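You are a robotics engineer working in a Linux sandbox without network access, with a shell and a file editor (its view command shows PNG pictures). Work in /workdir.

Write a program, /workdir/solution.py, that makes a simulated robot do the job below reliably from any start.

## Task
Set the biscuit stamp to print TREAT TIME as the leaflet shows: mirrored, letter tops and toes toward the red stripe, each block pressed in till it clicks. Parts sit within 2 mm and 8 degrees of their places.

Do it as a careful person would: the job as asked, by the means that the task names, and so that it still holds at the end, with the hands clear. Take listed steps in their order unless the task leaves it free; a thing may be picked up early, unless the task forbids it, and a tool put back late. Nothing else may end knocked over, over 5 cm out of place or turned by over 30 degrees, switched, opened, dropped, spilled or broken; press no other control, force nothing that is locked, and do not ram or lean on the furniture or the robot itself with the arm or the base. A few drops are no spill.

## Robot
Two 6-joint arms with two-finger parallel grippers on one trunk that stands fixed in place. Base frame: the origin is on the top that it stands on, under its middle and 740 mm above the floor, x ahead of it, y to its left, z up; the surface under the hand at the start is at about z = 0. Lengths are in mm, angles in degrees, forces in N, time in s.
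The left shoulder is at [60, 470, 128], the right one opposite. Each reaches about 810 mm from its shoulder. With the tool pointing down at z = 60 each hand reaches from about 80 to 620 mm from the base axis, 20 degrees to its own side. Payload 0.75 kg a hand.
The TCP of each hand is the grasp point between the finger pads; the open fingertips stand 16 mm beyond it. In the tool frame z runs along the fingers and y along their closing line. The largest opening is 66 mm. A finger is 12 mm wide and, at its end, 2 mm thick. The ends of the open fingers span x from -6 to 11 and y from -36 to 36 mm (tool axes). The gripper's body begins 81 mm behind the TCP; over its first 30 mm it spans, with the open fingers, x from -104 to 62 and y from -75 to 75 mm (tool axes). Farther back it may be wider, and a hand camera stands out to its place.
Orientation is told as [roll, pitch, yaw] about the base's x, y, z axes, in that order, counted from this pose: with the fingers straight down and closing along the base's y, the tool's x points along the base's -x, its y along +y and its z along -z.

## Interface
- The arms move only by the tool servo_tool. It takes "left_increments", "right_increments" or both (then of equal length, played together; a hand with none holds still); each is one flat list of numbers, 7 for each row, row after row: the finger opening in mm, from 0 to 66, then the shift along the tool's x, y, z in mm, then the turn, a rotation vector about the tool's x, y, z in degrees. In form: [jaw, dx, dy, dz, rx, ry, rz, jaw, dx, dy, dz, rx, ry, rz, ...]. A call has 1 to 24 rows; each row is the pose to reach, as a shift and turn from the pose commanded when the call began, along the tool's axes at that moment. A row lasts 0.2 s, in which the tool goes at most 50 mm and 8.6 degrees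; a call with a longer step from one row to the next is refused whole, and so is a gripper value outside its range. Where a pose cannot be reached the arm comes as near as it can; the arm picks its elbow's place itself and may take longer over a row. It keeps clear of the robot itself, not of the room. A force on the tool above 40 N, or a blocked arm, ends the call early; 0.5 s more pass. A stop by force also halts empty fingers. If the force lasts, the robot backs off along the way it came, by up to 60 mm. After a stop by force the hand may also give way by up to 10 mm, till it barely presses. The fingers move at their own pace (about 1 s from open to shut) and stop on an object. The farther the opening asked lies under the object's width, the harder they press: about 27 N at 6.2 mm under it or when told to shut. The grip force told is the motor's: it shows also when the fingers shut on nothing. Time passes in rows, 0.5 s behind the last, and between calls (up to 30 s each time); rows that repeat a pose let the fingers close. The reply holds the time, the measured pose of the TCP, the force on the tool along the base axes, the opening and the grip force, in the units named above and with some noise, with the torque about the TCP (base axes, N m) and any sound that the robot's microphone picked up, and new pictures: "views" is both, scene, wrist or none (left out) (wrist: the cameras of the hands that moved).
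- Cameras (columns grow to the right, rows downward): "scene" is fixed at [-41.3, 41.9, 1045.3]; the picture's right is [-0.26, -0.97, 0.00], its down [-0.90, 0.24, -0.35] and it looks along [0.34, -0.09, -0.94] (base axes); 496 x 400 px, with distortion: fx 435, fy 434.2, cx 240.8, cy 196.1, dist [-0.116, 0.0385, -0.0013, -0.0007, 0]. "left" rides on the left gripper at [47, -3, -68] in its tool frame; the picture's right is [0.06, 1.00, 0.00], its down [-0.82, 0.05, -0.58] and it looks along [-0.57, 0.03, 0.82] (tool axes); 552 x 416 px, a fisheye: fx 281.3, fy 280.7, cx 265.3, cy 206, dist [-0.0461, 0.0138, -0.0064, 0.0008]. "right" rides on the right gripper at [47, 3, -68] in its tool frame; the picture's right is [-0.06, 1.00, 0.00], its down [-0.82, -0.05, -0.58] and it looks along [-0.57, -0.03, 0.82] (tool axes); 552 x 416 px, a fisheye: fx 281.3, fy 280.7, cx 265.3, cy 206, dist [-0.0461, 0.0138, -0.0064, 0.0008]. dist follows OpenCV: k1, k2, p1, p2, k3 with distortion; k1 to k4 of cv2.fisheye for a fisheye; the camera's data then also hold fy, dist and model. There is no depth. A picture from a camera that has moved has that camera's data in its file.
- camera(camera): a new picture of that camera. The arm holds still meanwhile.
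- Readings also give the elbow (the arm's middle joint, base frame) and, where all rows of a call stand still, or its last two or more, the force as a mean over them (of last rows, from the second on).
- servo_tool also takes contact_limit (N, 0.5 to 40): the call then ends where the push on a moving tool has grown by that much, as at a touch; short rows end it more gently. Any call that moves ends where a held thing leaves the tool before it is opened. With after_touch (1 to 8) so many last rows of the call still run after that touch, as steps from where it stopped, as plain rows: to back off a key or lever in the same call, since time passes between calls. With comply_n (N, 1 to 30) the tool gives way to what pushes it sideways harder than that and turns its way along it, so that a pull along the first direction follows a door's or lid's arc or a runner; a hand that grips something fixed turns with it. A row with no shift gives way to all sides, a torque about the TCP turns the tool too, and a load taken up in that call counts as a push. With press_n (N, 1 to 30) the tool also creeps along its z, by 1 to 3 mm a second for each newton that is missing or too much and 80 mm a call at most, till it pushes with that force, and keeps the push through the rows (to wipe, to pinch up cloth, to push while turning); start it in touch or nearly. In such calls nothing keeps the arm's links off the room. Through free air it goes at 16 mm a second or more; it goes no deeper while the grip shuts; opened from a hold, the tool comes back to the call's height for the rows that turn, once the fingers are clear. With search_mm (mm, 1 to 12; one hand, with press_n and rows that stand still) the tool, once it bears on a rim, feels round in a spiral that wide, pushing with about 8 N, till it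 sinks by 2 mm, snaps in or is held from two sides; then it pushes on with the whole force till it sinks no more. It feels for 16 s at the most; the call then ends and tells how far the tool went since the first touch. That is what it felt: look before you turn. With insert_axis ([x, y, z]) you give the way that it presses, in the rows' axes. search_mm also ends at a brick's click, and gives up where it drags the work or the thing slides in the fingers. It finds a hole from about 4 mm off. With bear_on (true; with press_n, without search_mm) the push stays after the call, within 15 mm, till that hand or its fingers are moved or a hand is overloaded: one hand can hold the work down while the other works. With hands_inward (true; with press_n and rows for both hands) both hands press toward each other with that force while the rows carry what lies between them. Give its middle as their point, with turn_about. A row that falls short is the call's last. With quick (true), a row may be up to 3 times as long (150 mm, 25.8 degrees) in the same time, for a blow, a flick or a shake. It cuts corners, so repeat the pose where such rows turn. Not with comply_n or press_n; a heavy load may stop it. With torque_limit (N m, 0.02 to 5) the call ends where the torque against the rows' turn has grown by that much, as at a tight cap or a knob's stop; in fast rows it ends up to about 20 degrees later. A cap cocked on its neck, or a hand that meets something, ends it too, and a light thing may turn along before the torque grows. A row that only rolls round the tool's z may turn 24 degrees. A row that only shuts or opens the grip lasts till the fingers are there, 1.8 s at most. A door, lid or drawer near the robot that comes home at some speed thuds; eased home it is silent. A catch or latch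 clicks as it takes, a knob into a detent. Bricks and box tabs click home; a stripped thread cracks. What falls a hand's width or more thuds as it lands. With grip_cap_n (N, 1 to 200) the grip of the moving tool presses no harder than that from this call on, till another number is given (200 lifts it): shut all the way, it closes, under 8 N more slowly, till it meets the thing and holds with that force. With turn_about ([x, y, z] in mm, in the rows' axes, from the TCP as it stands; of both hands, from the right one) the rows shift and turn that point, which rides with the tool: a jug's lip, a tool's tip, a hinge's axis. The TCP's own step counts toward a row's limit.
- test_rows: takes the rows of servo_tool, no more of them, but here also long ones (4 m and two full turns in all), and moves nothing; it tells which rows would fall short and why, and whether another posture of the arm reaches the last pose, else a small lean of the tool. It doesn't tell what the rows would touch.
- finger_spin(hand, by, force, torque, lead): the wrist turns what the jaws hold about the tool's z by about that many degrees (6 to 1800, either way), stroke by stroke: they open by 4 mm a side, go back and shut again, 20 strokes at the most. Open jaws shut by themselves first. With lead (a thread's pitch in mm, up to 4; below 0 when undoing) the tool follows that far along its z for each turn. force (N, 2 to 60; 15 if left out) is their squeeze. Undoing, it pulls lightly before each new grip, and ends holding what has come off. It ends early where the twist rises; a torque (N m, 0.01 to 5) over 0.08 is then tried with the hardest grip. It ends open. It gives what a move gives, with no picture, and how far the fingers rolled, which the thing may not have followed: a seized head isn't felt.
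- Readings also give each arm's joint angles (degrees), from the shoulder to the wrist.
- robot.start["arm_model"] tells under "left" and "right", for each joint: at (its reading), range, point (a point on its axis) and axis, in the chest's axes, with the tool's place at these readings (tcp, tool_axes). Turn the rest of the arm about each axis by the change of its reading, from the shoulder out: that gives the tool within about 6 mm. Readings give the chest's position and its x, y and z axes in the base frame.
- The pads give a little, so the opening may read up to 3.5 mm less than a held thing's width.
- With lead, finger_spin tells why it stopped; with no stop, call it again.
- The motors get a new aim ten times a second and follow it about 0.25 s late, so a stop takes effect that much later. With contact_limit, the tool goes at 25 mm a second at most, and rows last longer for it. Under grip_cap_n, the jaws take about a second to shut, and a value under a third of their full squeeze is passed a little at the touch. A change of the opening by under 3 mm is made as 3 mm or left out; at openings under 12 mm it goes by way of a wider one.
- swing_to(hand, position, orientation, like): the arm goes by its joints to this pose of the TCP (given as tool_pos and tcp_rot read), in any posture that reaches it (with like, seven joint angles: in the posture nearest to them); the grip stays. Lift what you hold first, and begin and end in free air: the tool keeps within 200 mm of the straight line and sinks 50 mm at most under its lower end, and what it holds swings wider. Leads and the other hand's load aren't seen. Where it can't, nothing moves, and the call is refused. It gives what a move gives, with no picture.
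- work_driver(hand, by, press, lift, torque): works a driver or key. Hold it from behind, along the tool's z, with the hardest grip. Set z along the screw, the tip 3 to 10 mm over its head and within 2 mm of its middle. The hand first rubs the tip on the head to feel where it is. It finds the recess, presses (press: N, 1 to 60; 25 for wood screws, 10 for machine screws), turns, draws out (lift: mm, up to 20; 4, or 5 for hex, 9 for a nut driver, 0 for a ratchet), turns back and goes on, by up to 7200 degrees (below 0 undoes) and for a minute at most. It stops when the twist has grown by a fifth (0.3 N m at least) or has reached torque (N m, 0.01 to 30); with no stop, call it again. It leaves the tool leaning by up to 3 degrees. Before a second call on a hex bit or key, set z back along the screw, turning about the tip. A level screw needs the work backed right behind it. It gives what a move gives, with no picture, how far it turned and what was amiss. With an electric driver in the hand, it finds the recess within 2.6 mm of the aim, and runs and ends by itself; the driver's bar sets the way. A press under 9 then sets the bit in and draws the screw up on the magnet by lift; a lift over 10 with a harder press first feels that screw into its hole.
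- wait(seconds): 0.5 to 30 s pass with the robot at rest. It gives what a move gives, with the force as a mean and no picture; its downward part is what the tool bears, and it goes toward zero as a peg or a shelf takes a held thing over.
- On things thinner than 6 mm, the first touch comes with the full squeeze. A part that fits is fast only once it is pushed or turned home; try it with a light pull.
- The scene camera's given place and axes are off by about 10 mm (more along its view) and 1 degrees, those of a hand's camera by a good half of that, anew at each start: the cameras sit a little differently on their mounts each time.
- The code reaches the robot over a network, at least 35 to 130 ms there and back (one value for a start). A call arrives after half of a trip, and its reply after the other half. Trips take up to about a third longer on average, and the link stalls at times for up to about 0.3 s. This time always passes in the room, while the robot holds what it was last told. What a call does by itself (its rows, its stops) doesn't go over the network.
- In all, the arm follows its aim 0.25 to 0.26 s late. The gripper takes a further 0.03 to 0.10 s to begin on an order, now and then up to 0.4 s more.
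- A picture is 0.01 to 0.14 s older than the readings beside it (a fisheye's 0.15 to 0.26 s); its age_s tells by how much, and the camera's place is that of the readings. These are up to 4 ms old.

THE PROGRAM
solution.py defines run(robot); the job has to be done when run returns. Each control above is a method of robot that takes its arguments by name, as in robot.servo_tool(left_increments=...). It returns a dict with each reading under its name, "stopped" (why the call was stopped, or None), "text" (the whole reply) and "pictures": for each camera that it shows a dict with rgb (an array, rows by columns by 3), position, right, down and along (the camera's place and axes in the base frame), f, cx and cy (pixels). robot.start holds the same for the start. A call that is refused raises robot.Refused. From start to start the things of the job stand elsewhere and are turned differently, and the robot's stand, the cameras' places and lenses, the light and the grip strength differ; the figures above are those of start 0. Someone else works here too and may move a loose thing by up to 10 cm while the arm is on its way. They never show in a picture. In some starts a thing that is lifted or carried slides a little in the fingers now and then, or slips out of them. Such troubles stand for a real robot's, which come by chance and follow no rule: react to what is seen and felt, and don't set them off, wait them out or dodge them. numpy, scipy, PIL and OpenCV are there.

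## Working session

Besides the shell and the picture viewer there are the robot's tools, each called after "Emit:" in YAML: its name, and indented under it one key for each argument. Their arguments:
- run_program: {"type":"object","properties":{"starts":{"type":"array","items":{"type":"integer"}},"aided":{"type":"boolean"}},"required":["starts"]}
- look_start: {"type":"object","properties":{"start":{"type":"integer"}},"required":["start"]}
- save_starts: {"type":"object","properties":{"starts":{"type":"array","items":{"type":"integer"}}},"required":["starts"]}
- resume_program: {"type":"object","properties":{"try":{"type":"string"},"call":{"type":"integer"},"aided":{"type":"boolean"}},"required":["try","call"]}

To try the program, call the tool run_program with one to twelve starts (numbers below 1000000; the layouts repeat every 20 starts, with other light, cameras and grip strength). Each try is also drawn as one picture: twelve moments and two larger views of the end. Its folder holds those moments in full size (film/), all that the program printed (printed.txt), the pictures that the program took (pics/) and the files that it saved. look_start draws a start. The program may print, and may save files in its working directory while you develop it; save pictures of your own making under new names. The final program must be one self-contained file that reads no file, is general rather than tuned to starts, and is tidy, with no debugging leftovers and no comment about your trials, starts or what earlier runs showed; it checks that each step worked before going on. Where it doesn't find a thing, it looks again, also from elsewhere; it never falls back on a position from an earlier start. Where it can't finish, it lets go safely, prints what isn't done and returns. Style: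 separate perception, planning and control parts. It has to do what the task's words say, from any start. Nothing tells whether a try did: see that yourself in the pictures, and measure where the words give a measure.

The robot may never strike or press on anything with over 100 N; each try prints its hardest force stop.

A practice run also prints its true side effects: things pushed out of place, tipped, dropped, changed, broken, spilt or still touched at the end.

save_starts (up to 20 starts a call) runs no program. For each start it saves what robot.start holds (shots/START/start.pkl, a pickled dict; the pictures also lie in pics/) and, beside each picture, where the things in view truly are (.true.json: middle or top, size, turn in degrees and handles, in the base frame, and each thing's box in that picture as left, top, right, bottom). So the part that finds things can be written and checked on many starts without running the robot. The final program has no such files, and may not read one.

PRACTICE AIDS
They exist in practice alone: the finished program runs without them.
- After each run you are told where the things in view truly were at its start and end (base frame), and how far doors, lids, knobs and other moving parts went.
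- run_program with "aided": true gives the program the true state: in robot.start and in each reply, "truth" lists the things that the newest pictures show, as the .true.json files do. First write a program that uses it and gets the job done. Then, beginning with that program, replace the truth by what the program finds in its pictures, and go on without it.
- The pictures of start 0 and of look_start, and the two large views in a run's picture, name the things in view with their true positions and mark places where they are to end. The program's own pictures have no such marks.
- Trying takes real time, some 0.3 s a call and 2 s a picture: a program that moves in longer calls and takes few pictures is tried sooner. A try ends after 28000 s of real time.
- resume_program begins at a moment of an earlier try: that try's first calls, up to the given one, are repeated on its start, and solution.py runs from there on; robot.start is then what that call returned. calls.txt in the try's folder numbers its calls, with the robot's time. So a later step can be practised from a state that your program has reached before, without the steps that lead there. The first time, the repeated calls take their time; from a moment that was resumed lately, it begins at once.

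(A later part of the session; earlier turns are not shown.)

Emit:
run_program:
  starts: [306,309,321,322,324,326,327,328,331,333,336,346]
  aided: false

```text
start 306: the program ran to its end; ended at 962 s after 584 calls; force stops 0; side effects: none; picture: runs/032_start306/film.png
truly, at the start (base frame, mm): type block middle [361.0, -62.0, 21.0], turned -60.0 degrees; type block middle [297.0, 17.0, 21.0], turned 46.0 degrees; type block middle [364.0, -210.0, 21.0], turned 79.0 degrees; type block middle [343.0, 34.0, 21.0], turned -38.0 degrees; type block middle [121.0, 343.0, 21.0], turned 144.0 degrees; type block middle [81.0, -137.0, 21.0], turned 137.0 degrees; type block middle [126.0, 15.0, 21.0], turned 166.0 degrees; type block middle [110.0, -73.0, 21.0], turned -80.0 degrees; type block middle [226.0, -281.0, 21.0], turned 145.0 degrees; type block middle [334.0, 207.0, 21.0], turned 12.0 degrees; type block middle [315.0, -168.0, 21.0], turned -26.0 degrees; type block middle [263.0, 216.0, 21.0], turned -79.0 degrees; stamp parts board middle [235.0, 30.0, 10.0], turned -90.0 degrees; stamp leaflet middle [568.0, -111.0, 133.0], turned -93.0 degrees; stamp bar middle [183.0, 30.0, 28.0], turned -90.0 degrees; carton leaflet middle [581.0, 360.0, 133.0], turned 90.0 degrees
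truly, at the end (base frame, mm): type block middle [182.0, -68.0, 49.0], turned -90.0 degrees; type block middle [182.0, 112.0, 49.0], turned -90.0 degrees; type block middle [182.0, 94.0, 49.0], turned -90.0 degrees; type block middle [182.0, 76.0, 49.0], turned 89.0 degrees; type block middle [182.0, -50.0, 49.0], turned -90.0 degrees; type block middle [182.0, 40.0, 49.0], turned 90.0 degrees; type block middle [182.0, 58.0, 49.0], turned -90.0 degrees; type block middle [182.0, 4.0, 49.0], turned -90.0 degrees; type block middle [182.0, -14.0, 49.0], turned -90.0 degrees; type block middle [182.0, -32.0, 49.0], turned -90.0 degrees; type block middle [182.0, 22.0, 49.0], turned -90.0 degrees; type block middle [182.0, 130.0, 49.0], turned -90.0 degrees; carton leaflet middle [581.0, 360.0, 133.0], turned 90.0 degrees
The stamp is set.

start 309: the program ran to its end; ended at 1007 s after 631 calls; force stops 0; side effects: none; picture: runs/032_start309/film.png
truly, at the start (base frame, mm): type block middle [315.0, -144.0, 21.0], turned 49.0 degrees; type block middle [324.0, 27.0, 21.0], turned -166.0 degrees; type block middle [257.0, -384.0, 21.0], turned -75.0 degrees; type block middle [402.0, 4.0, 21.0], turned -80.0 degrees; type block middle [182.0, 115.0, 21.0], turned 72.0 degrees; type block middle [186.0, -407.0, 12.0], turned -93.0 degrees; type block middle [151.0, 172.0, 21.0], turned -125.0 degrees; type block middle [182.0, 61.0, 21.0], turned -2.0 degrees; type block middle [317.0, -345.0, 21.0], turned -127.0 degrees; type block middle [306.0, -19.0, 21.0], turned -56.0 degrees; type block middle [358.0, -119.0, 21.0], turned 134.0 degrees; type block middle [383.0, -56.0, 21.0], turned -110.0 degrees; stamp bar middle [233.0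, -70.0, 28.0], turned -90.0 degrees; stamp parts board middle [285.0, -70.0, 10.0], turned -90.0 degrees; stamp leaflet middle [578.0, -274.0, 133.0], turned -92.0 degrees; carton leaflet middle [631.0, 260.0, 133.0], turned 90.0 degrees
truly, at the end (base frame, mm): type block middle [232.0, -170.0, 49.0], turned -91.0 degrees; type block middle [232.0, 10.0, 49.0], turned -90.0 degrees; type block middle [232.0, -8.0, 49.0], turned -90.0 degrees; type block middle [232.0, -26.0, 49.0], turned -90.0 degrees; type block middle [232.0, -80.0, 49.0], turned -90.0 degrees; type block middle [232.0, -62.0, 49.0], turned -90.0 degrees; type block middle [232.0, -44.0, 49.0], turned -90.0 degrees; type block middle [232.0, -98.0, 49.0], turned -90.0 degrees; type block middle [232.0, -116.0, 49.0], turned -90.0 degrees; type block middle [232.0, -134.0, 49.0], turned -90.0 degrees; type block middle [232.0, -152.0, 49.0], turned -90.0 degrees; type block middle [232.0, 28.0, 49.0], turned -90.0 degrees; stamp leaflet middle [578.0, -274.0, 133.0], turned -92.0 degrees; stamp bar middle [232.0, -71.0, 28.0], turned -90.0 degrees
The stamp is set.

start 321: the program ran to its end; ended at 1174 s after 731 calls; force stops 0; side effects: none; picture: runs/032_start321/film.png
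truly, at the start (base frame, mm): type block middle [289.0, -164.0, 21.0], turned -3.0 degrees; type block middle [403.0, 106.0, 21.0], turned -140.0 degrees; type block middle [255.0, -345.0, 21.0], turned 55.0 degrees; type block middle [403.0, -47.0, 21.0], turned 96.0 degrees; type block middle [143.0, 162.0, 21.0], turned 50.0 degrees; type block middle [204.0, -238.0, 21.0], turned 41.0 degrees; type block middle [154.0, -10.0, 21.0], turned 49.0 degrees; type block middle [142.0, -241.0, 21.0], turned -134.0 degrees; type block middle [295.0, -332.0, 21.0], turned -4.0 degrees; type block middle [288.0, -89.0, 21.0], turned 19.0 degrees; type block middle [396.0, 11.0, 21.0], turned -25.0 degrees; type block middle [375.0, -92.0, 21.0], turned 153.0 degrees; stamp parts board middle [285.0, -70.0, 10.0], turned -90.0 degrees; stamp bar middle [233.0, -70.0, 28.0], turned -90.0 degrees; stamp leaflet middle [568.0, -187.0, 133.0], turned -90.0 degrees; carton leaflet middle [631.0, 260.0, 133.0], turned 90.0 degrees
truly, at the end (base frame, mm): type block middle [232.0, 28.0, 49.0], turned -90.0 degrees; type block middle [232.0, 10.0, 49.0], turned -90.0 degrees; type block middle [232.0, -8.0, 49.0], turned -90.0 degrees; type block middle [232.0, -26.0, 49.0], turned -90.0 degrees; type block middle [232.0, -80.0, 49.0], turned -90.0 degrees; type block middle [232.0, -62.0, 49.0], turned 90.0 degrees; type block middle [232.0, -152.0, 49.0], turned -90.0 degrees; type block middle [232.0, -98.0, 49.0], turned -90.0 degrees; type block middle [232.0, -116.0, 49.0], turned -90.0 degrees; type block middle [232.0, -134.0, 49.0], turned -90.0 degrees; type block middle [232.0, -44.0, 49.0], turned -90.0 degrees; type block middle [232.0, -170.0, 49.0], turned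 -90.0 degrees; stamp bar middle [232.0, -71.0, 28.0], turned -90.0 degrees
The stamp is set.

start 322: the program ran to its end; ended at 1006 s after 641 calls; force stops 0; side effects: none; picture: runs/032_start322/film.png
truly, at the start (base frame, mm): type block middle [401.0, -26.0, 21.0], turned 106.0 degrees; type block middle [259.0, 229.0, 21.0], turned -92.0 degrees; type block middle [230.0, -282.0, 21.0], turned -41.0 degrees; type block middle [338.0, 75.0, 21.0], turned -164.0 degrees; type block middle [164.0, 174.0, 21.0], turned 138.0 degrees; type block middle [84.0, -111.0, 9.0], turned -23.0 degrees; type block middle [140.0, -4.0, 21.0], turned -86.0 degrees; type block middle [182.0, -127.0, 21.0], turned 111.0 degrees; type block middle [358.0, -227.0, 21.0], turned 100.0 degrees; type block middle [298.0, 52.0, 21.0], turned 175.0 degrees; type block middle [321.0, -62.0, 21.0], turned 40.0 degrees; type block middle [399.0, 205.0, 21.0], turned 90.0 degrees; stamp bar middle [233.0, 30.0, 28.0], turned -90.0 degrees; stamp parts board middle [285.0, 30.0, 10.0], turned -90.0 degrees; stamp leaflet middle [611.0, -86.0, 133.0], turned -96.0 degrees; carton leaflet middle [631.0, 360.0, 133.0], turned 90.0 degrees
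truly, at the end (base frame, mm): type block middle [232.0, -69.0, 49.0], turned -90.0 degrees; type block middle [232.0, 111.0, 49.0], turned -90.0 degrees; type block middle [232.0, 93.0, 49.0], turned -90.0 degrees; type block middle [232.0, 75.0, 49.0], turned -90.0 degrees; type block middle [232.0, 57.0, 49.0], turned -90.0 degrees; type block middle [232.0, 39.0, 49.0], turned -89.0 degrees; type block middle [232.0, -51.0, 49.0], turned -90.0 degrees; type block middle [232.0, 3.0, 49.0], turned -89.0 degrees; type block middle [232.0, -15.0, 49.0], turned -89.0 degrees; type block middle [232.0, -33.0, 49.0], turned -90.0 degrees; type block middle [232.0, 21.0, 49.0], turned -90.0 degrees; type block middle [232.0, 129.0, 49.0], turned -90.0 degrees; carton leaflet middle [631.0, 360.0, 133.0], turned 90.0 degrees
Trying again: the block met something on its way down.
The stamp is set.

start 324: the program ran to its end; ended at 945 s after 607 calls; force stops 0; side effects: none; picture: runs/032_start324/film.png
truly, at the start (base frame, mm): type block middle [419.0, -80.0, 21.0], turned -44.0 degrees; type block middle [337.0, 137.0, 21.0], turned -35.0 degrees; type block middle [238.0, -373.0, 21.0], turned 174.0 degrees; type block middle [280.0, 89.0, 21.0], turned -160.0 degrees; type block middle [160.0, -168.0, 21.0], turned 26.0 degrees; type block middle [176.0, -372.0, 21.0], turned -54.0 degrees; type block middle [175.0, 33.0, 21.0], turned -113.0 degrees; type block middle [106.0, -287.0, 13.0], turned 160.0 degrees; type block middle [411.0, -310.0, 21.0], turned -14.0 degrees; type block middle [342.0, -96.0, 21.0], turned 95.0 degrees; type block middle [356.0, 29.0, 21.0], turned -140.0 degrees; type block middle [411.0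, -124.0, 21.0], turned 76.0 degrees; stamp bar middle [233.0, -70.0, 28.0], turned -90.0 degrees; stamp parts board middle [285.0, -70.0, 10.0], turned -90.0 degrees; stamp leaflet middle [572.0, -182.0, 133.0], turned -94.0 degrees
truly, at the end (base frame, mm): type block middle [232.0, -170.0, 49.0], turned -90.0 degrees; type block middle [232.0, 10.0, 49.0], turned -90.0 degrees; type block middle [232.0, -8.0, 49.0], turned -90.0 degrees; type block middle [232.0, -26.0, 49.0], turned -90.0 degrees; type block middle [232.0, -80.0, 49.0], turned -90.0 degrees; type block middle [232.0, -62.0, 49.0], turned 90.0 degrees; type block middle [232.0, -152.0, 49.0], turned -90.0 degrees; type block middle [232.0, -98.0, 49.0], turned -90.0 degrees; type block middle [232.0, -116.0, 49.0], turned -90.0 degrees; type block middle [232.0, -134.0, 49.0], turned -90.0 degrees; type block middle [232.0, -44.0, 49.0], turned -90.0 degrees; type block middle [232.0, 28.0, 49.0], turned -90.0 degrees; stamp bar middle [232.0, -71.0, 28.0], turned -90.0 degrees
Trying again: the fingers didn't close on the block.
The stamp is set.

start 326: the program ran to its end; ended at 950 s after 608 calls; force stops 0; side effects: none; picture: runs/032_start326/film.png
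truly, at the start (base frame, mm): type block middle [361.0, -62.0, 21.0], turned -60.0 degrees; type block middle [297.0, 17.0, 21.0], turned 46.0 degrees; type block middle [364.0, -210.0, 21.0], turned 79.0 degrees; type block middle [343.0, 34.0, 21.0], turned -38.0 degrees; type block middle [121.0, 343.0, 21.0], turned 144.0 degrees; type block middle [81.0, -137.0, 21.0], turned 137.0 degrees; type block middle [126.0, 15.0, 21.0], turned 166.0 degrees; type block middle [110.0, -73.0, 21.0], turned -80.0 degrees; type block middle [226.0, -281.0, 21.0], turned 145.0 degrees; type block middle [334.0, 207.0, 21.0], turned 12.0 degrees; type block middle [315.0, -168.0, 21.0], turned -26.0 degrees; type block middle [263.0, 216.0, 21.0], turned -79.0 degrees; stamp parts board middle [235.0, 30.0, 10.0], turned -90.0 degrees; stamp leaflet middle [568.0, -111.0, 133.0], turned -93.0 degrees; stamp bar middle [183.0, 30.0, 28.0], turned -90.0 degrees; carton leaflet middle [581.0, 360.0, 133.0], turned 90.0 degrees
truly, at the end (base frame, mm): type block middle [182.0, -68.0, 49.0], turned -90.0 degrees; type block middle [182.0, 112.0, 49.0], turned -90.0 degrees; type block middle [182.0, 94.0, 49.0], turned -90.0 degrees; type block middle [182.0, 76.0, 49.0], turned -90.0 degrees; type block middle [182.0, -50.0, 49.0], turned -90.0 degrees; type block middle [182.0, 40.0, 49.0], turned 90.0 degrees; type block middle [182.0, 58.0, 49.0], turned -90.0 degrees; type block middle [182.0, 4.0, 49.0], turned -90.0 degrees; type block middle [182.0, -14.0, 49.0], turned -90.0 degrees; type block middle [182.0, -32.0, 49.0], turned -90.0 degrees; type block middle [182.0, 22.0, 49.0], turned -90.0 degrees; type block middle [182.0, 130.0, 49.0], turned -90.0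 degrees; carton leaflet middle [581.0, 360.0, 133.0], turned 90.0 degrees
The stamp is set.

start 327: the program ran to its end; ended at 1000 s after 640 calls; force stops 0; side effects: none; picture: runs/032_start327/film.png
truly, at the start (base frame, mm): type block middle [406.0, 8.0, 21.0], turned -135.0 degrees; type block middle [290.0, -167.0, 21.0], turned 74.0 degrees; type block middle [328.0, -383.0, 21.0], turned -62.0 degrees; type block middle [352.0, 126.0, 21.0], turned -95.0 degrees; type block middle [175.0, -47.0, 21.0], turned -133.0 degrees; type block middle [144.0, -343.0, 21.0], turned 144.0 degrees; type block middle [190.0, 230.0, 21.0], turned 29.0 degrees; type block middle [201.0, -340.0, 21.0], turned 145.0 degrees; type block middle [374.0, -344.0, 21.0], turned 117.0 degrees; type block middle [361.0, -214.0, 21.0], turned 9.0 degrees; type block middle [353.0, 38.0, 21.0], turned -140.0 degrees; type block middle [380.0, -37.0, 21.0], turned -141.0 degrees; stamp bar middle [233.0, -70.0, 28.0], turned -90.0 degrees; stamp parts board middle [285.0, -70.0, 10.0], turned -90.0 degrees; stamp leaflet middle [560.0, -179.0, 133.0], turned -89.0 degrees; carton leaflet middle [631.0, 260.0, 133.0], turned 90.0 degrees
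truly, at the end (base frame, mm): type block middle [232.0, -170.0, 49.0], turned -90.0 degrees; type block middle [232.0, 10.0, 49.0], turned -90.0 degrees; type block middle [232.0, -8.0, 49.0], turned -90.0 degrees; type block middle [232.0, -26.0, 49.0], turned -90.0 degrees; type block middle [232.0, -152.0, 49.0], turned -90.0 degrees; type block middle [232.0, -62.0, 49.0], turned 90.0 degrees; type block middle [232.0, -44.0, 49.0], turned -90.0 degrees; type block middle [232.0, -98.0, 49.0], turned -91.0 degrees; type block middle [232.0, -116.0, 49.0], turned -90.0 degrees; type block middle [232.0, -134.0, 49.0], turned -90.0 degrees; type block middle [232.0, -80.0, 49.0], turned -90.0 degrees; type block middle [232.0, 28.0, 49.0], turned -90.0 degrees; stamp bar middle [232.0, -71.0, 28.0], turned -90.0 degrees
truly, parts that move: brown carton front top flap turns from 90 (shut) to 0 (open) degrees: 0 at the start, 0 to 0 on the way, 0 at the end
The stamp is set.

start 328: the program ran to its end; ended at 863 s after 555 calls; force stops 0; side effects: none; picture: runs/032_start328/film.png
truly, at the start (base frame, mm): type block middle [308.0, -86.0, 21.0], turned 108.0 degrees; type block middle [295.0, 71.0, 21.0], turned -108.0 degrees; type block middle [238.0, -282.0, 21.0], turned -66.0 degrees; type block middle [235.0, 61.0, 21.0], turned -144.0 degrees; type block middle [81.0, 255.0, 21.0], turned 139.0 degrees; type block middle [80.0, -172.0, 21.0], turned -168.0 degrees; type block middle [102.0, 182.0, 21.0], turned -119.0 degrees; type block middle [112.0, 79.0, 21.0], turned -134.0 degrees; type block middle [335.0, -252.0, 21.0], turned -50.0 degrees; type block middle [264.0, 120.0, 21.0], turned 15.0 degrees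; type block middle [315.0, -5.0, 21.0], turned -111.0 degrees; type block middle [212.0, 195.0, 21.0], turned -91.0 degrees; stamp leaflet middle [543.0, -103.0, 133.0], turned -95.0 degrees; stamp parts board middle [235.0, 30.0, 10.0], turned -90.0 degrees; stamp bar middle [183.0, 30.0, 28.0], turned -90.0 degrees; carton leaflet middle [581.0, 360.0, 133.0], turned 90.0 degrees
truly, at the end (base frame, mm): type block middle [182.0, -68.0, 49.0], turned -90.0 degrees; type block middle [182.0, -14.0, 49.0], turned -91.0 degrees; type block middle [182.0, 94.0, 49.0], turned -91.0 degrees; type block middle [182.0, 76.0, 49.0], turned -90.0 degrees; type block middle [182.0, -50.0, 49.0], turned -91.0 degrees; type block middle [182.0, 40.0, 49.0], turned 90.0 degrees; type block middle [182.0, 22.0, 49.0], turned -91.0 degrees; type block middle [182.0, 4.0, 49.0], turned -90.0 degrees; type block middle [182.0, 112.0, 49.0], turned -91.0 degrees; type block middle [182.0, -32.0, 49.0], turned -91.0 degrees; type block middle [182.0, 58.0, 49.0], turned -90.0 degrees; type block middle [182.0, 130.0, 49.0], turned -90.0 degrees; carton leaflet middle [581.0, 360.0, 133.0], turned 90.0 degrees
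The stamp is set.

start 331: the program ran to its end; ended at 1034 s after 648 calls; force stops 0; side effects: none; picture: runs/032_start331/film.png
truly, at the start (base frame, mm): type block middle [366.0, -168.0, 21.0], turned 57.0 degrees; type block middle [367.0, -51.0, 21.0], turned 92.0 degrees; type block middle [246.0, -259.0, 21.0], turned 104.0 degrees; type block middle [400.0, 56.0, 21.0], turned -166.0 degrees; type block middle [103.0, 218.0, 12.0], turned -167.0 degrees; type block middle [149.0, -226.0, 21.0], turned 148.0 degrees; type block middle [162.0, 108.0, 21.0], turned 82.0 degrees; type block middle [140.0, -86.0, 21.0], turned 101.0 degrees; type block middle [364.0, -228.0, 21.0], turned -174.0 degrees; type block middle [261.0, -130.0, 21.0], turned 155.0 degrees; type block middle [381.0, -100.0, 21.0], turned -64.0 degrees; type block middle [383.0, 132.0, 21.0], turned -143.0 degrees; stamp bar middle [233.0, 30.0, 28.0], turned -90.0 degrees; stamp parts board middle [285.0, 30.0, 10.0], turned -90.0 degrees; stamp leaflet middle [605.0, -125.0, 133.0], turned -95.0 degrees
truly, at the end (base frame, mm): type block middle [232.0, -68.0, 49.0], turned -89.0 degrees; type block middle [232.0, -14.0, 49.0], turned -90.0 degrees; type block middle [232.0, 94.0, 49.0], turned -90.0 degrees; type block middle [232.0, 76.0, 49.0], turned -90.0 degrees; type block middle [232.0, -50.0, 49.0], turned -90.0 degrees; type block middle [232.0, 40.0, 49.0], turned 90.0 degrees; type block middle [232.0, 58.0, 49.0], turned -90.0 degrees; type block middle [232.0, 4.0, 49.0], turned -90.0 degrees; type block middle [232.0, 112.0, 49.0], turned -90.0 degrees; type block middle [232.0, -32.0, 49.0], turned -90.0 degrees; type block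 middle [232.0, 22.0, 49.0], turned -90.0 degrees; type block middle [232.0, 130.0, 49.0], turned -90.0 degrees
The stamp is set.

start 333: the program ran to its end; ended at 999 s after 631 calls; force stops 0; side effects: none; picture: runs/032_start333/film.png
truly, at the start (base frame, mm): type block middle [418.0, -154.0, 21.0], turned -168.0 degrees; type block middle [303.0, -187.0, 21.0], turned 146.0 degrees; type block middle [335.0, -369.0, 21.0], turned -170.0 degrees; type block middle [257.0, 90.0, 21.0], turned 30.0 degrees; type block middle [212.0, 161.0, 21.0], turned 8.0 degrees; type block middle [105.0, -172.0, 9.0], turned 105.0 degrees; type block middle [102.0, 173.0, 12.0], turned 153.0 degrees; type block middle [170.0, -56.0, 21.0], turned 40.0 degrees; type block middle [399.0, -316.0, 21.0], turned -56.0 degrees; type block middle [317.0, -71.0, 21.0], turned -1.0 degrees; type block middle [369.0, -111.0, 21.0], turned -180.0 degrees; type block middle [383.0, 99.0, 21.0], turned -130.0 degrees; stamp bar middle [233.0, -70.0, 28.0], turned -90.0 degrees; stamp parts board middle [285.0, -70.0, 10.0], turned -90.0 degrees; stamp leaflet middle [596.0, -257.0, 133.0], turned -83.0 degrees; carton leaflet middle [631.0, 260.0, 133.0], turned 90.0 degrees
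truly, at the end (base frame, mm): type block middle [232.0, -170.0, 49.0], turned -90.0 degrees; type block middle [232.0, -116.0, 49.0], turned -90.0 degrees; type block middle [232.0, -8.0, 49.0], turned -89.0 degrees; type block middle [232.0, -26.0, 49.0], turned 90.0 degrees; type block middle [232.0, -44.0, 49.0], turned -90.0 degrees; type block middle [232.0, -62.0, 49.0], turned -90.0 degrees; type block middle [232.0, -152.0, 49.0], turned -90.0 degrees; type block middle [232.0, -98.0, 49.0], turned -90.0 degrees; type block middle [232.0, 10.0, 49.0], turned -90.0 degrees; type block middle [232.0, -134.0, 49.0], turned -90.0 degrees; type block middle [232.0, -80.0, 49.0], turned -90.0 degrees; type block middle [232.0, 28.0, 49.0], turned -90.0 degrees; stamp bar middle [232.0, -71.0, 28.0], turned -90.0 degrees; stamp leaflet middle [596.0, -257.0, 133.0], turned -83.0 degrees
truly, parts that move: brown carton left top flap turns from 90 (shut) to 0 (open) degrees: 0 at the start, 0 to 0 on the way, 0 at the end
The stamp is set.

start 336: the program ran to its end; ended at 953 s after 614 calls; force stops 0; side effects: none; picture: runs/032_start336/film.png
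truly, at the start (base frame, mm): type block middle [400.0, -179.0, 21.0], turned 124.0 degrees; type block middle [334.0, -33.0, 21.0], turned -171.0 degrees; type block middle [355.0, -386.0, 21.0], turned -82.0 degrees; type block middle [307.0, 100.0, 21.0], turned 92.0 degrees; type block middle [158.0, 160.0, 21.0], turned -17.0 degrees; type block middle [186.0, -264.0, 21.0], turned 113.0 degrees; type block middle [182.0, -90.0, 21.0], turned 77.0 degrees; type block middle [174.0, 1.0, 21.0], turned -87.0 degrees; type block middle [408.0, -301.0, 21.0], turned -125.0 degrees; type block middle [391.0, 139.0, 21.0], turned -35.0 degrees; type block middle [321.0, -145.0, 21.0], turned -165.0 degrees; type block middle [390.0, 20.0, 21.0], turned 104.0 degrees; stamp leaflet middle [592.0, -229.0, 133.0], turned -96.0 degrees; stamp parts board middle [285.0, -70.0, 10.0], turned -90.0 degrees; stamp bar middle [233.0, -70.0, 28.0], turned -90.0 degrees; carton leaflet middle [631.0, 260.0, 133.0], turned 90.0 degrees
truly, at the end (base frame, mm): type block middle [232.0, 28.0, 49.0], turned -91.0 degrees; type block middle [232.0, 10.0, 49.0], turned -90.0 degrees; type block middle [232.0, -8.0, 49.0], turned -90.0 degrees; type block middle [232.0, -26.0, 49.0], turned 90.0 degrees; type block middle [232.0, -44.0, 49.0], turned -90.0 degrees; type block middle [232.0, -62.0, 49.0], turned 90.0 degrees; type block middle [232.0, -80.0, 49.0], turned -90.0 degrees; type block middle [232.0, -98.0, 49.0], turned -90.0 degrees; type block middle [232.0, -116.0, 49.0], turned -90.0 degrees; type block middle [232.0, -134.0, 49.0], turned -90.0 degrees; type block middle [232.0, -152.0, 49.0], turned -90.0 degrees; type block middle [232.0, -170.0, 49.0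], turned -90.0 degrees; stamp bar middle [232.0, -71.0, 28.0], turned -90.0 degrees
The stamp is set.

start 346: the program ran to its end; ended at 1009 s after 649 calls; force stops 0; side effects: none; picture: runs/032_start346/film.png
truly, at the start (base frame, mm): type block middle [361.0, -62.0, 21.0], turned -60.0 degrees; type block middle [297.0, 17.0, 21.0], turned 46.0 degrees; type block middle [364.0, -210.0, 21.0], turned 79.0 degrees; type block middle [343.0, 34.0, 21.0], turned -38.0 degrees; type block middle [121.0, 343.0, 21.0], turned 144.0 degrees; type block middle [81.0, -137.0, 21.0], turned 137.0 degrees; type block middle [126.0, 15.0, 21.0], turned 166.0 degrees; type block middle [110.0, -73.0, 21.0], turned -80.0 degrees; type block middle [226.0, -281.0, 21.0], turned 145.0 degrees; type block middle [334.0, 207.0, 21.0], turned 12.0 degrees; type block middle [315.0, -168.0, 21.0], turned -26.0 degrees; type block middle [263.0, 216.0, 21.0], turned -79.0 degrees; stamp leaflet middle [568.0, -111.0, 133.0], turned -93.0 degrees; stamp parts board middle [235.0, 30.0, 10.0], turned -90.0 degrees; stamp bar middle [183.0, 30.0, 28.0], turned -90.0 degrees; carton leaflet middle [581.0, 360.0, 133.0], turned 90.0 degrees
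truly, at the end (base frame, mm): type block middle [182.0, -69.0, 49.0], turned -90.0 degrees; type block middle [182.0, 111.0, 49.0], turned -90.0 degrees; type block middle [182.0, 93.0, 49.0], turned -91.0 degrees; type block middle [182.0, 75.0, 49.0], turned 90.0 degrees; type block middle [182.0, -51.0, 49.0], turned -90.0 degrees; type block middle [182.0, 39.0, 49.0], turned 90.0 degrees; type block middle [182.0, 57.0, 49.0], turned -90.0 degrees; type block middle [182.0, 3.0, 49.0], turned -90.0 degrees; type block middle [182.0, -15.0, 49.0], turned -90.0 degrees; type block middle [182.0, -33.0, 49.0], turned -90.0 degrees; type block middle [182.0, 21.0, 49.0], turned -90.0 degrees; type block middle [182.0, 129.0, 49.0], turned -90.0 degrees; carton leaflet middle [581.0, 360.0, 133.0], turned 90.0 degrees
The stamp is set.
```

```bash
cd /workdir; for s in 322 324; do echo == $s; grep -n -B14 -A12 TROUBLE runs/032_start$s/out.txt | cut -c1-180; done; sed -n 1,179p src/k_arm.py
```

```text
== 322
149-317 SEAT 8 E ('E', False) [(0.98, 'E', 0), (0.56, 'R', 0)] clicked True
150-317 -- 3 set 9 sure 0 unsure  cpu 26
151-317 PLAN left flat None [256.41 232.26  21.1 ] width 24.0 lean -40 yaw -91 att 0 cramped 0
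152-329   refit [256.71 232.37  21.25] moved [0.3  0.11 0.14] 0.66 rating 0.98 1.0
153-329   glyph ('E', False) [(0.98, 'E', 0), (0.54, 'R', 0)] e 0.84
154-333   at [ 0.6  -0.04  0.67] 0.28 F [ 2.3 -1.4 -3.9] op 39.8 0.1
155-334   at [ 1.16 -0.79  2.18] 0.64 F [-1.7 -0.8  0.5] op 22.8 33.2
156-335 -- 3 set 8 sure 0 unsure held cpu 27
157-336   held [ 4.87 -0.06 14.38] moved [-0.69 -0.06  0.24] [ 0.06 -0.98 -0.07] rating 1.72 0.86
158-336   glyph ('E', False) [(0.98, 'E', 0), (0.53, 'R', 0)] e 0.93
159-336  SETDOWN upright [234.59 231.26  26.5 ] lean 40 yaw -120 onward True cost 72.43
160-341   mark [0.18 0.01]
161-341   glyph ('E', False) [(0.98, 'E', 0), (0.52, 'R', 0)] e 0.93
162-341   identify [221.32 215.4 ] flat [225.94 221.56  20.5 ] -1.0 whole False
163:344 TROUBLE the block met something on its way down
164-344 -- 3 set 8 sure 1 unsure held cpu 27
165-347   mark [-0.42  1.16]
166-347   held [ 1.18 -0.12 19.  ] moved [-3.69 -0.06  4.62] [ 0.18 -4.93  0.31] rating 1.25 0.73
167-347   glyph ('E', False) [(0.98, 'E', 0), (0.51, 'R', 0)] e 0.9
168-347  SETDOWN upright [159.48 250.85  26.5 ] lean 40 yaw -120 onward True cost 73.07
169-350   mark [ 0.01 -0.15]
170-350   glyph ('E', False) [(0.98, 'E', 0), (0.5, 'R', 0)] e 0.9
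171-350   identify [103.84 183.94] flat [108.8  191.7   20.44] -0.22 whole False
172-353   at [-0.61  0.57 -0.34] 0.23 F [ 0.  -1.3  2.8] op 22.8 33.3
173-356 -- 3 set 9 sure 1 unsure  cpu 28
174-359   bar [0.43 0.51 0.2  0.05 0.29 0.09] 0.99 164 marks (2, 0) rating 187
175-359 stray None
== 324
48-134 -- 0 set 9 sure 3 unsure  cpu 18
49-137   identify [ 418.02 -124.35] flat [ 417.1  -130.63   20.55] 0.95 whole True
50-137   identify [425.52 -79.35] flat [425.2  -83.92  20.88] 0.97 whole True
51-137 -- 0 set 11 sure 1 unsure  cpu 19
52-140   identify [ 197.62 -109.64] inverted [ 218.44 -113.43   22.07] 0.47 whole False
53-140   identify [347.62 -97.14] flat [ 349.03 -102.13   20.98] 0.96 whole True
54-140 -- 0 set 12 sure 1 unsure  cpu 19
55-143   identify [121.28 -77.09] flat [113.97 -68.97   8.56] -0.38 whole False
56-143 -- 0 set 12 sure 0 unsure  cpu 20
57-143 PLAN right flat None [ 349.03 -102.13   20.98] width 24.0 lean -40 yaw -266 att 0 cramped 0
58-148   refit [ 348.74 -101.98   21.13] moved [-0.29  0.15  0.15] 0.83 rating 0.88 0.86
59-148   glyph ('R', False) [(0.94, 'R', 0), (0.62, 'M', 1)] e 0.82
60-151   at [ 0.23  0.32 -0.18] 0.42 F [ 0.9  0.2 -0.8] op 40.0 0.1
61-152   at [ 0.23  0.32 -0.18] 0.42 F [ 1.  -0.1 -0.2] op 0.0 23.8
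62:154 TROUBLE the fingers didn't close on the block
63-154 -- 0 set 11 sure 1 unsure  cpu 21
64-162   bar [-0.34 -0.52  0.07  0.03 -0.13 -0.09] 1.0 236 marks (0, 0) rating 236
65-162 stray None
66-164   bar [-0.28 -0.33 -0.18 -0.01 -0.13  0.05] 1.0 363 marks (0, 0) rating 362
67-164 stray None
68-166   bar [-0.12 -0.24 -0.44  0.01 -0.12  0.04] 1.0 329 marks (0, 0) rating 328
69-166 stray None
70-166 -- 0 set 11 sure 1 unsure  cpu 22
71-170   identify [ 346.9  -168.19] flat [ 350.19 -169.12   20.53] 0.96 whole True
72-170 -- 0 set 12 sure 0 unsure  cpu 22
73-170 PLAN right flat None [ 350.19 -169.12   20.53] width 24.0 lean -40 yaw -268 att 0 cramped 0
74-175   refit [ 350.52 -168.84   20.86] moved [0.33 0.28 0.33] 0.34 rating 0.96 1.0
# =============================================================================
# Control
# =============================================================================

class Trouble(Exception):
    """A step didn't work; the job looks again and goes on if it can."""


OPEN = 66.0
FRICTION_LAG = np.array([0.15, 0.65, 0.33, 0.12, 0.17, 0.12])     # degrees that each joint trails its aim
STIFFNESS = np.array([0.75, 4.6, 4.0, 0.17, 0.65, 0.18])          # N m for each degree that it is held back
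SHOULDER = 1
TOUCH, DIP_FORCE = 8.5, 11.0                                      # N upward: surely a touch; the most that a dip bears


def told_pose(reply, hand):
    roll, pitch, yaw = reply[hand + "_tcp_rot"]
    return pose(reply[hand + "_tool_pos"], turn(yaw * Z) @ turn(pitch * Y) @ turn(roll * X) @ FINGERS_DOWN)


class Arm:
    """One arm, moved in true base coordinates, with its joints' friction made up for."""

    def __init__(self, robot, hand):
        self.robot, self.hand = robot, hand
        self.side = 1 if hand == "left" else -1
        self.kinematics = Kinematics(robot.start, hand)
        first = Picture(robot.start["pictures"][hand])
        self.told_mount = inverse(told_pose(robot.start, hand)) @ first.told
        self.calibration = Calibration(self.kinematics, self.told_mount)
        self.jaw = min(OPEN, robot.start[hand + "_opening"])
        self.clicked = self.popped = False
        self._read(robot.start)
        self.aim = self.joints.copy()
        aside = self.kinematics.shoulder * [1, 0.96, 0] + [170, 0, 250]
        self.rest = self.kinematics.posture(tool_pose(aside, -20 * self.side))

    # ---- readings ----

    def _read(self, reply):
        joints = np.array(reply[self.hand + "_joint angles"], float)[JOINTS]
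        jacobian, gap = self.kinematics.linearise(joints, told_pose(reply, self.hand))
        weighted = jacobian.T / np.r_[[0.2] * 3, [0.06] * 3] ** 2
        self.joints = joints + np.linalg.solve(weighted @ jacobian + np.eye(6) / 0.035 ** 2, weighted @ gap)
        self.opening = reply[self.hand + "_opening"]
        self.force = np.array(reply[self.hand + "_force"], float)
        self.reply = reply
        heard = str(reply.get("heard"))
        self.clicked |= "snap" in heard or "click" in heard
        self.popped |= "pop" in heard

    @property
    def true_joints(self):
        return self.joints + self.calibration.offsets

    @property
    def tool(self):
        return self.kinematics.forward(self.true_joints)

    def look(self):
        """A picture from the hand's camera, placed by the calibration, with the fingers masked."""
        self._send([self.aim], rest=0, views="wrist")
        picture = Picture(self.reply["pictures"][self.hand])
        picture.joints, picture.tool = self.joints, self.tool
        picture.frame = self.calibration.camera(self.joints)
        cover_fingers(picture, self.calibration.mount(), self.opening)
        return picture

    # ---- moves ----

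    def _send(self, aims, rest=1, **options):
        """Go through these joint aims and stay at the last for some rows; returns whether nothing hindered it."""
        aims = np.vstack([sweep(self.kinematics, [self.aim, *aims], 48.0, 8.3)[1:]] + [aims[-1]] * rest)
        for part in np.array_split(aims, -(-len(aims) // 22)):
            base = inverse(self.kinematics.forward(self.aim))
            tools = base @ self.kinematics.forward(part)
            rows = [float(value) for tool in tools for value in (self.jaw, *untwist(tool))]
            try:
                self._read(self.robot.servo_tool(**{self.hand + "_increments": rows}, **options))
            except self.robot.Refused as refusal:
                raise Trouble(f"a move was refused ({refusal})") from refusal
            trace("call", self, part, options)
            if self.reply["stopped"] or "out of reach" in self.reply["text"]:
                self.aim = self.joints.copy()
                return False
            self.aim = part[-1]
        return True

    def follow(self, path, jaw=None, touching=False):
        """Go through true joint angles, one a row; returns whether the end was reached unhindered."""
        if jaw is not None:
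            self.jaw = jaw
        last, ways, aims = self.joints, np.zeros(6, int), []
        turned = self.joints.copy()
        for joints in np.array(path) - self.calibration.offsets:
            change = np.where(np.abs(joints - last) > 0.04, np.sign(joints - last), 0).astype(int)
            turned = np.where((change != 0) & (change != ways), last, turned)
            ways = np.where(change != 0, change, ways)
            last = np.where(change != 0, joints, last)
            aims.append(joints + ways * FRICTION_LAG)
        if not self._send(aims):
            return False
        if not touching and self.force[2] > TOUCH:
            self.relax()
            return False
        if not touching:
            ways = np.where(np.abs(self.joints - turned) > 0.1, np.sign(self.joints - turned), ways)
            drift = (self.aim - self.joints - ways * FRICTION_LAG) * (ways != 0)
            self.aim = self.aim - drift * (0.9 if len(path) > 3 else 0.55)
        return True

    def _posture(self, target):
        """The joint angles for a pose that is near."""
        goal = self.kinematics.posture(target)
        goal[5] = self.joints[5] + wrap(goal[5] - self.joints[5])
        if self.kinematics.room(goal) < -3:
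            raise Trouble(f"the {self.hand} arm can't reach there")
        return goal + np.linalg.solve(*self.kinematics.linearise(goal, target))

    def line(self, target, step=12.0, touching=False):
        """Go straight to a pose that is near."""
        path = sweep(self.kinematics, [self.true_joints, self._posture(target)], step)
        return self.follow(path[1:], touching=touching)

    def lift(self, height=HOVER):
        """Go straight up; returns whether the hand got there."""
        goal = shifted(self.tool, height * Z)
        for _ in range(3):
            if self.line(goal) and self.tool[2, 3] > goal[2, 3] - 8:
                return True
        return False

    def settle(self, target, within, tries):
        """Close in on a pose that is near; returns whether nothing was in the way.

        A joint moves by jerks, so as few of them are used as will do.
        """
        weights = 1 / np.array([0.7 * within, 0.7 * within, 1.0, 0.8, 0.8, 0.8])
        for _ in range(tries):
            jacobian, gap = self.kinematics.linearise(self.true_joints, target)
            if np.linalg.norm(gap[:2]) < within and abs(gap[2]) < max(1.5, within) \
                    and np.abs(gap[3:]).max() < max(1.2, within):
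                break
            slope, miss = jacobian * weights[:, None], gap * weights
            steps = [np.linalg.lstsq(slope * used, miss, rcond=None)[0] * used
                     for used in itertools.product((0, 1), repeat=6)]
            costs = [((miss - slope @ step) ** 2).sum() + ((0.06 * slope[:, step != 0]) ** 2).sum() for step in steps]
            if not self.follow([self.true_joints + steps[np.argmin(costs)]]):
                return False
        return True

    def dip(self, through, above, below):
        """Go down through a pose by the shoulder alone: the other joints keep still, and so the way is true."""
        posture = self._posture(through)
        mm_per_degree = self.kinematics.linearise(posture, through)[0][2, SHOULDER]
        per_mm = np.eye(6)[SHOULDER] / mm_per_degree
        start = self.kinematics.forward(posture + above * per_mm)
        if self.line(start, 5) and self.settle(start, 0.5, 4):
            trace("at", self, start)
            below = min(below + 0.4 * FRICTION_LAG[SHOULDER] * abs(mm_per_degree),
                        max(5.5, DIP_FORCE * np.degrees(mm_per_degree ** 2) / 1000 / STIFFNESS[SHOULDER]))
            depth = self.tool[2, 3] - through[2, 3] + below
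            self.follow(self.true_joints - np.linspace(0, depth, 4)[1:, None] * per_mm, touching=True)

    def grip(self, jaw):
        """Open or shut the jaws with the arm at rest."""
        self.jaw = jaw
        self._send([self.joints], rest=2)

    def push(self, force):
        """Bear straight down on what the tool touches: the soft joints turn their aims' lead into that force."""
        jacobian, _ = self.kinematics.linearise(self.true_joints, self.tool)
        lead = -force * np.degrees(jacobian[2]) / 1000 / STIFFNESS
        aim = self.joints + lead + np.sign(lead) * (np.abs(lead) > 0.2) * FRICTION_LAG
        return self._send(np.linspace(self.aim, aim, 4)[1:])

    def relax(self):
        """Stop pushing."""
        self._send(np.linspace(self.aim, self.joints, 3)[1:])
```

```bash
cd /workdir && cp -r src src_032 && python dev/mk_final.py && cp final.py solution.py && python -m py_compile solution.py && grep -n "trace(\|open(\|imwrite\|np.save\|pickle\|truth" solution.py; diff final_030.py solution.py
```

```text
used once: ['run']
attrs never read: set()
2170 lines; long: []
32:    sine, cosine = np.linalg.norm(skew), (np.trace(matrix) - 1) / 2
133c133
<         self.views, self.sighted = [], None
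---
>         self.views, self.sighted, self.outlined = [], None, None
137c137
<         self.sure, self.glyph, self.readings, self.views = False, None, 0, []
---
>         self.sure, self.glyph, self.readings, self.views, self.outlined = False, None, 0, [], None
676c676,678
<     shade, red = pale - paleness(cream), np.clip((redness(colour) - redness(cream) - 0.17) / 0.1, 0, 1)
---
>     ground = redness(colour[grown(body, 11 * scale) & ~grown(body, 7 * scale) & shown])
>     too_red = max(redness(cream) + 0.17, np.percentile(ground, 85) + 0.04 if len(ground) else -1)     # wood is reddish
>     shade, red = pale - paleness(cream), np.clip((redness(colour) - too_red) / 0.1, 0, 1)
850a853,859
> CLEAN_OUTLINE = 0.85     # with this share of its edges found, a block's colours needn't be believed
> 
> 
> def agree(frame, other):
>     return other is not None and distance(frame, other) < 3.5 and angle_between(frame, other) < 4
> 
> 
862,863c871,872
<     near = distance(fit.frame, block.frame) < 3.5 and angle_between(fit.frame, block.frame) < 4
<     if fit.rating > 1 or fit.support > 0.65 and fit.rating > 0.6 or near and fit.support > 0.55 and fit.rating > 0.15:
---
>     if fit.rating > 1 or fit.support > 0.65 and fit.rating > 0.6 \
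>             or agree(fit.frame, block.frame) and fit.support > (0.55 if fit.rating > 0.15 else CLEAN_OUTLINE):
902c911,913
<         if fit.rating > enough and shows_whole(picture, fit.frame[:3, 3]):
---
>         clean = fit.support > CLEAN_OUTLINE
>         seen_twice = clean and known and len(known.views) > 1 and agree(fit.frame, known.outlined)
>         if (fit.rating > enough or seen_twice) and shows_whole(picture, fit.frame[:3, 3]):
908,909c919,920
<         elif known and (fit.rating > 0.3 or world.inside_board(spot) > -15 or not shows_whole(picture, spot)):
<             known.frame, known.sighted = pose(spot), picture
---
>         elif known and (clean or fit.rating > 0.3 or world.inside_board(spot) > -15 or not shows_whole(picture, spot)):
>             known.frame, known.sighted, known.outlined = pose(spot), picture, fit.frame if clean else known.outlined
1344,1345c1355,1357
<     for (aside, up), yaws in itertools.product(ways, ((0, 180), (90, 270))):
<         tools = [tool_pose(position + up * Z, heading(world.bar[:3, 0]) + yaw) @ pose(aside * X - FINGER_END)
---
>     turns = itertools.product((0, -20, 20), ((0, 180), (90, 270), (45, 135, 225, 315)))
>     for (aside, up), (lean, yaws) in itertools.product(ways, turns):
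>         tools = [tool_pose(position + up * Z, heading(world.bar[:3, 0]) + yaw, lean) @ pose(aside * X - FINGER_END)
```

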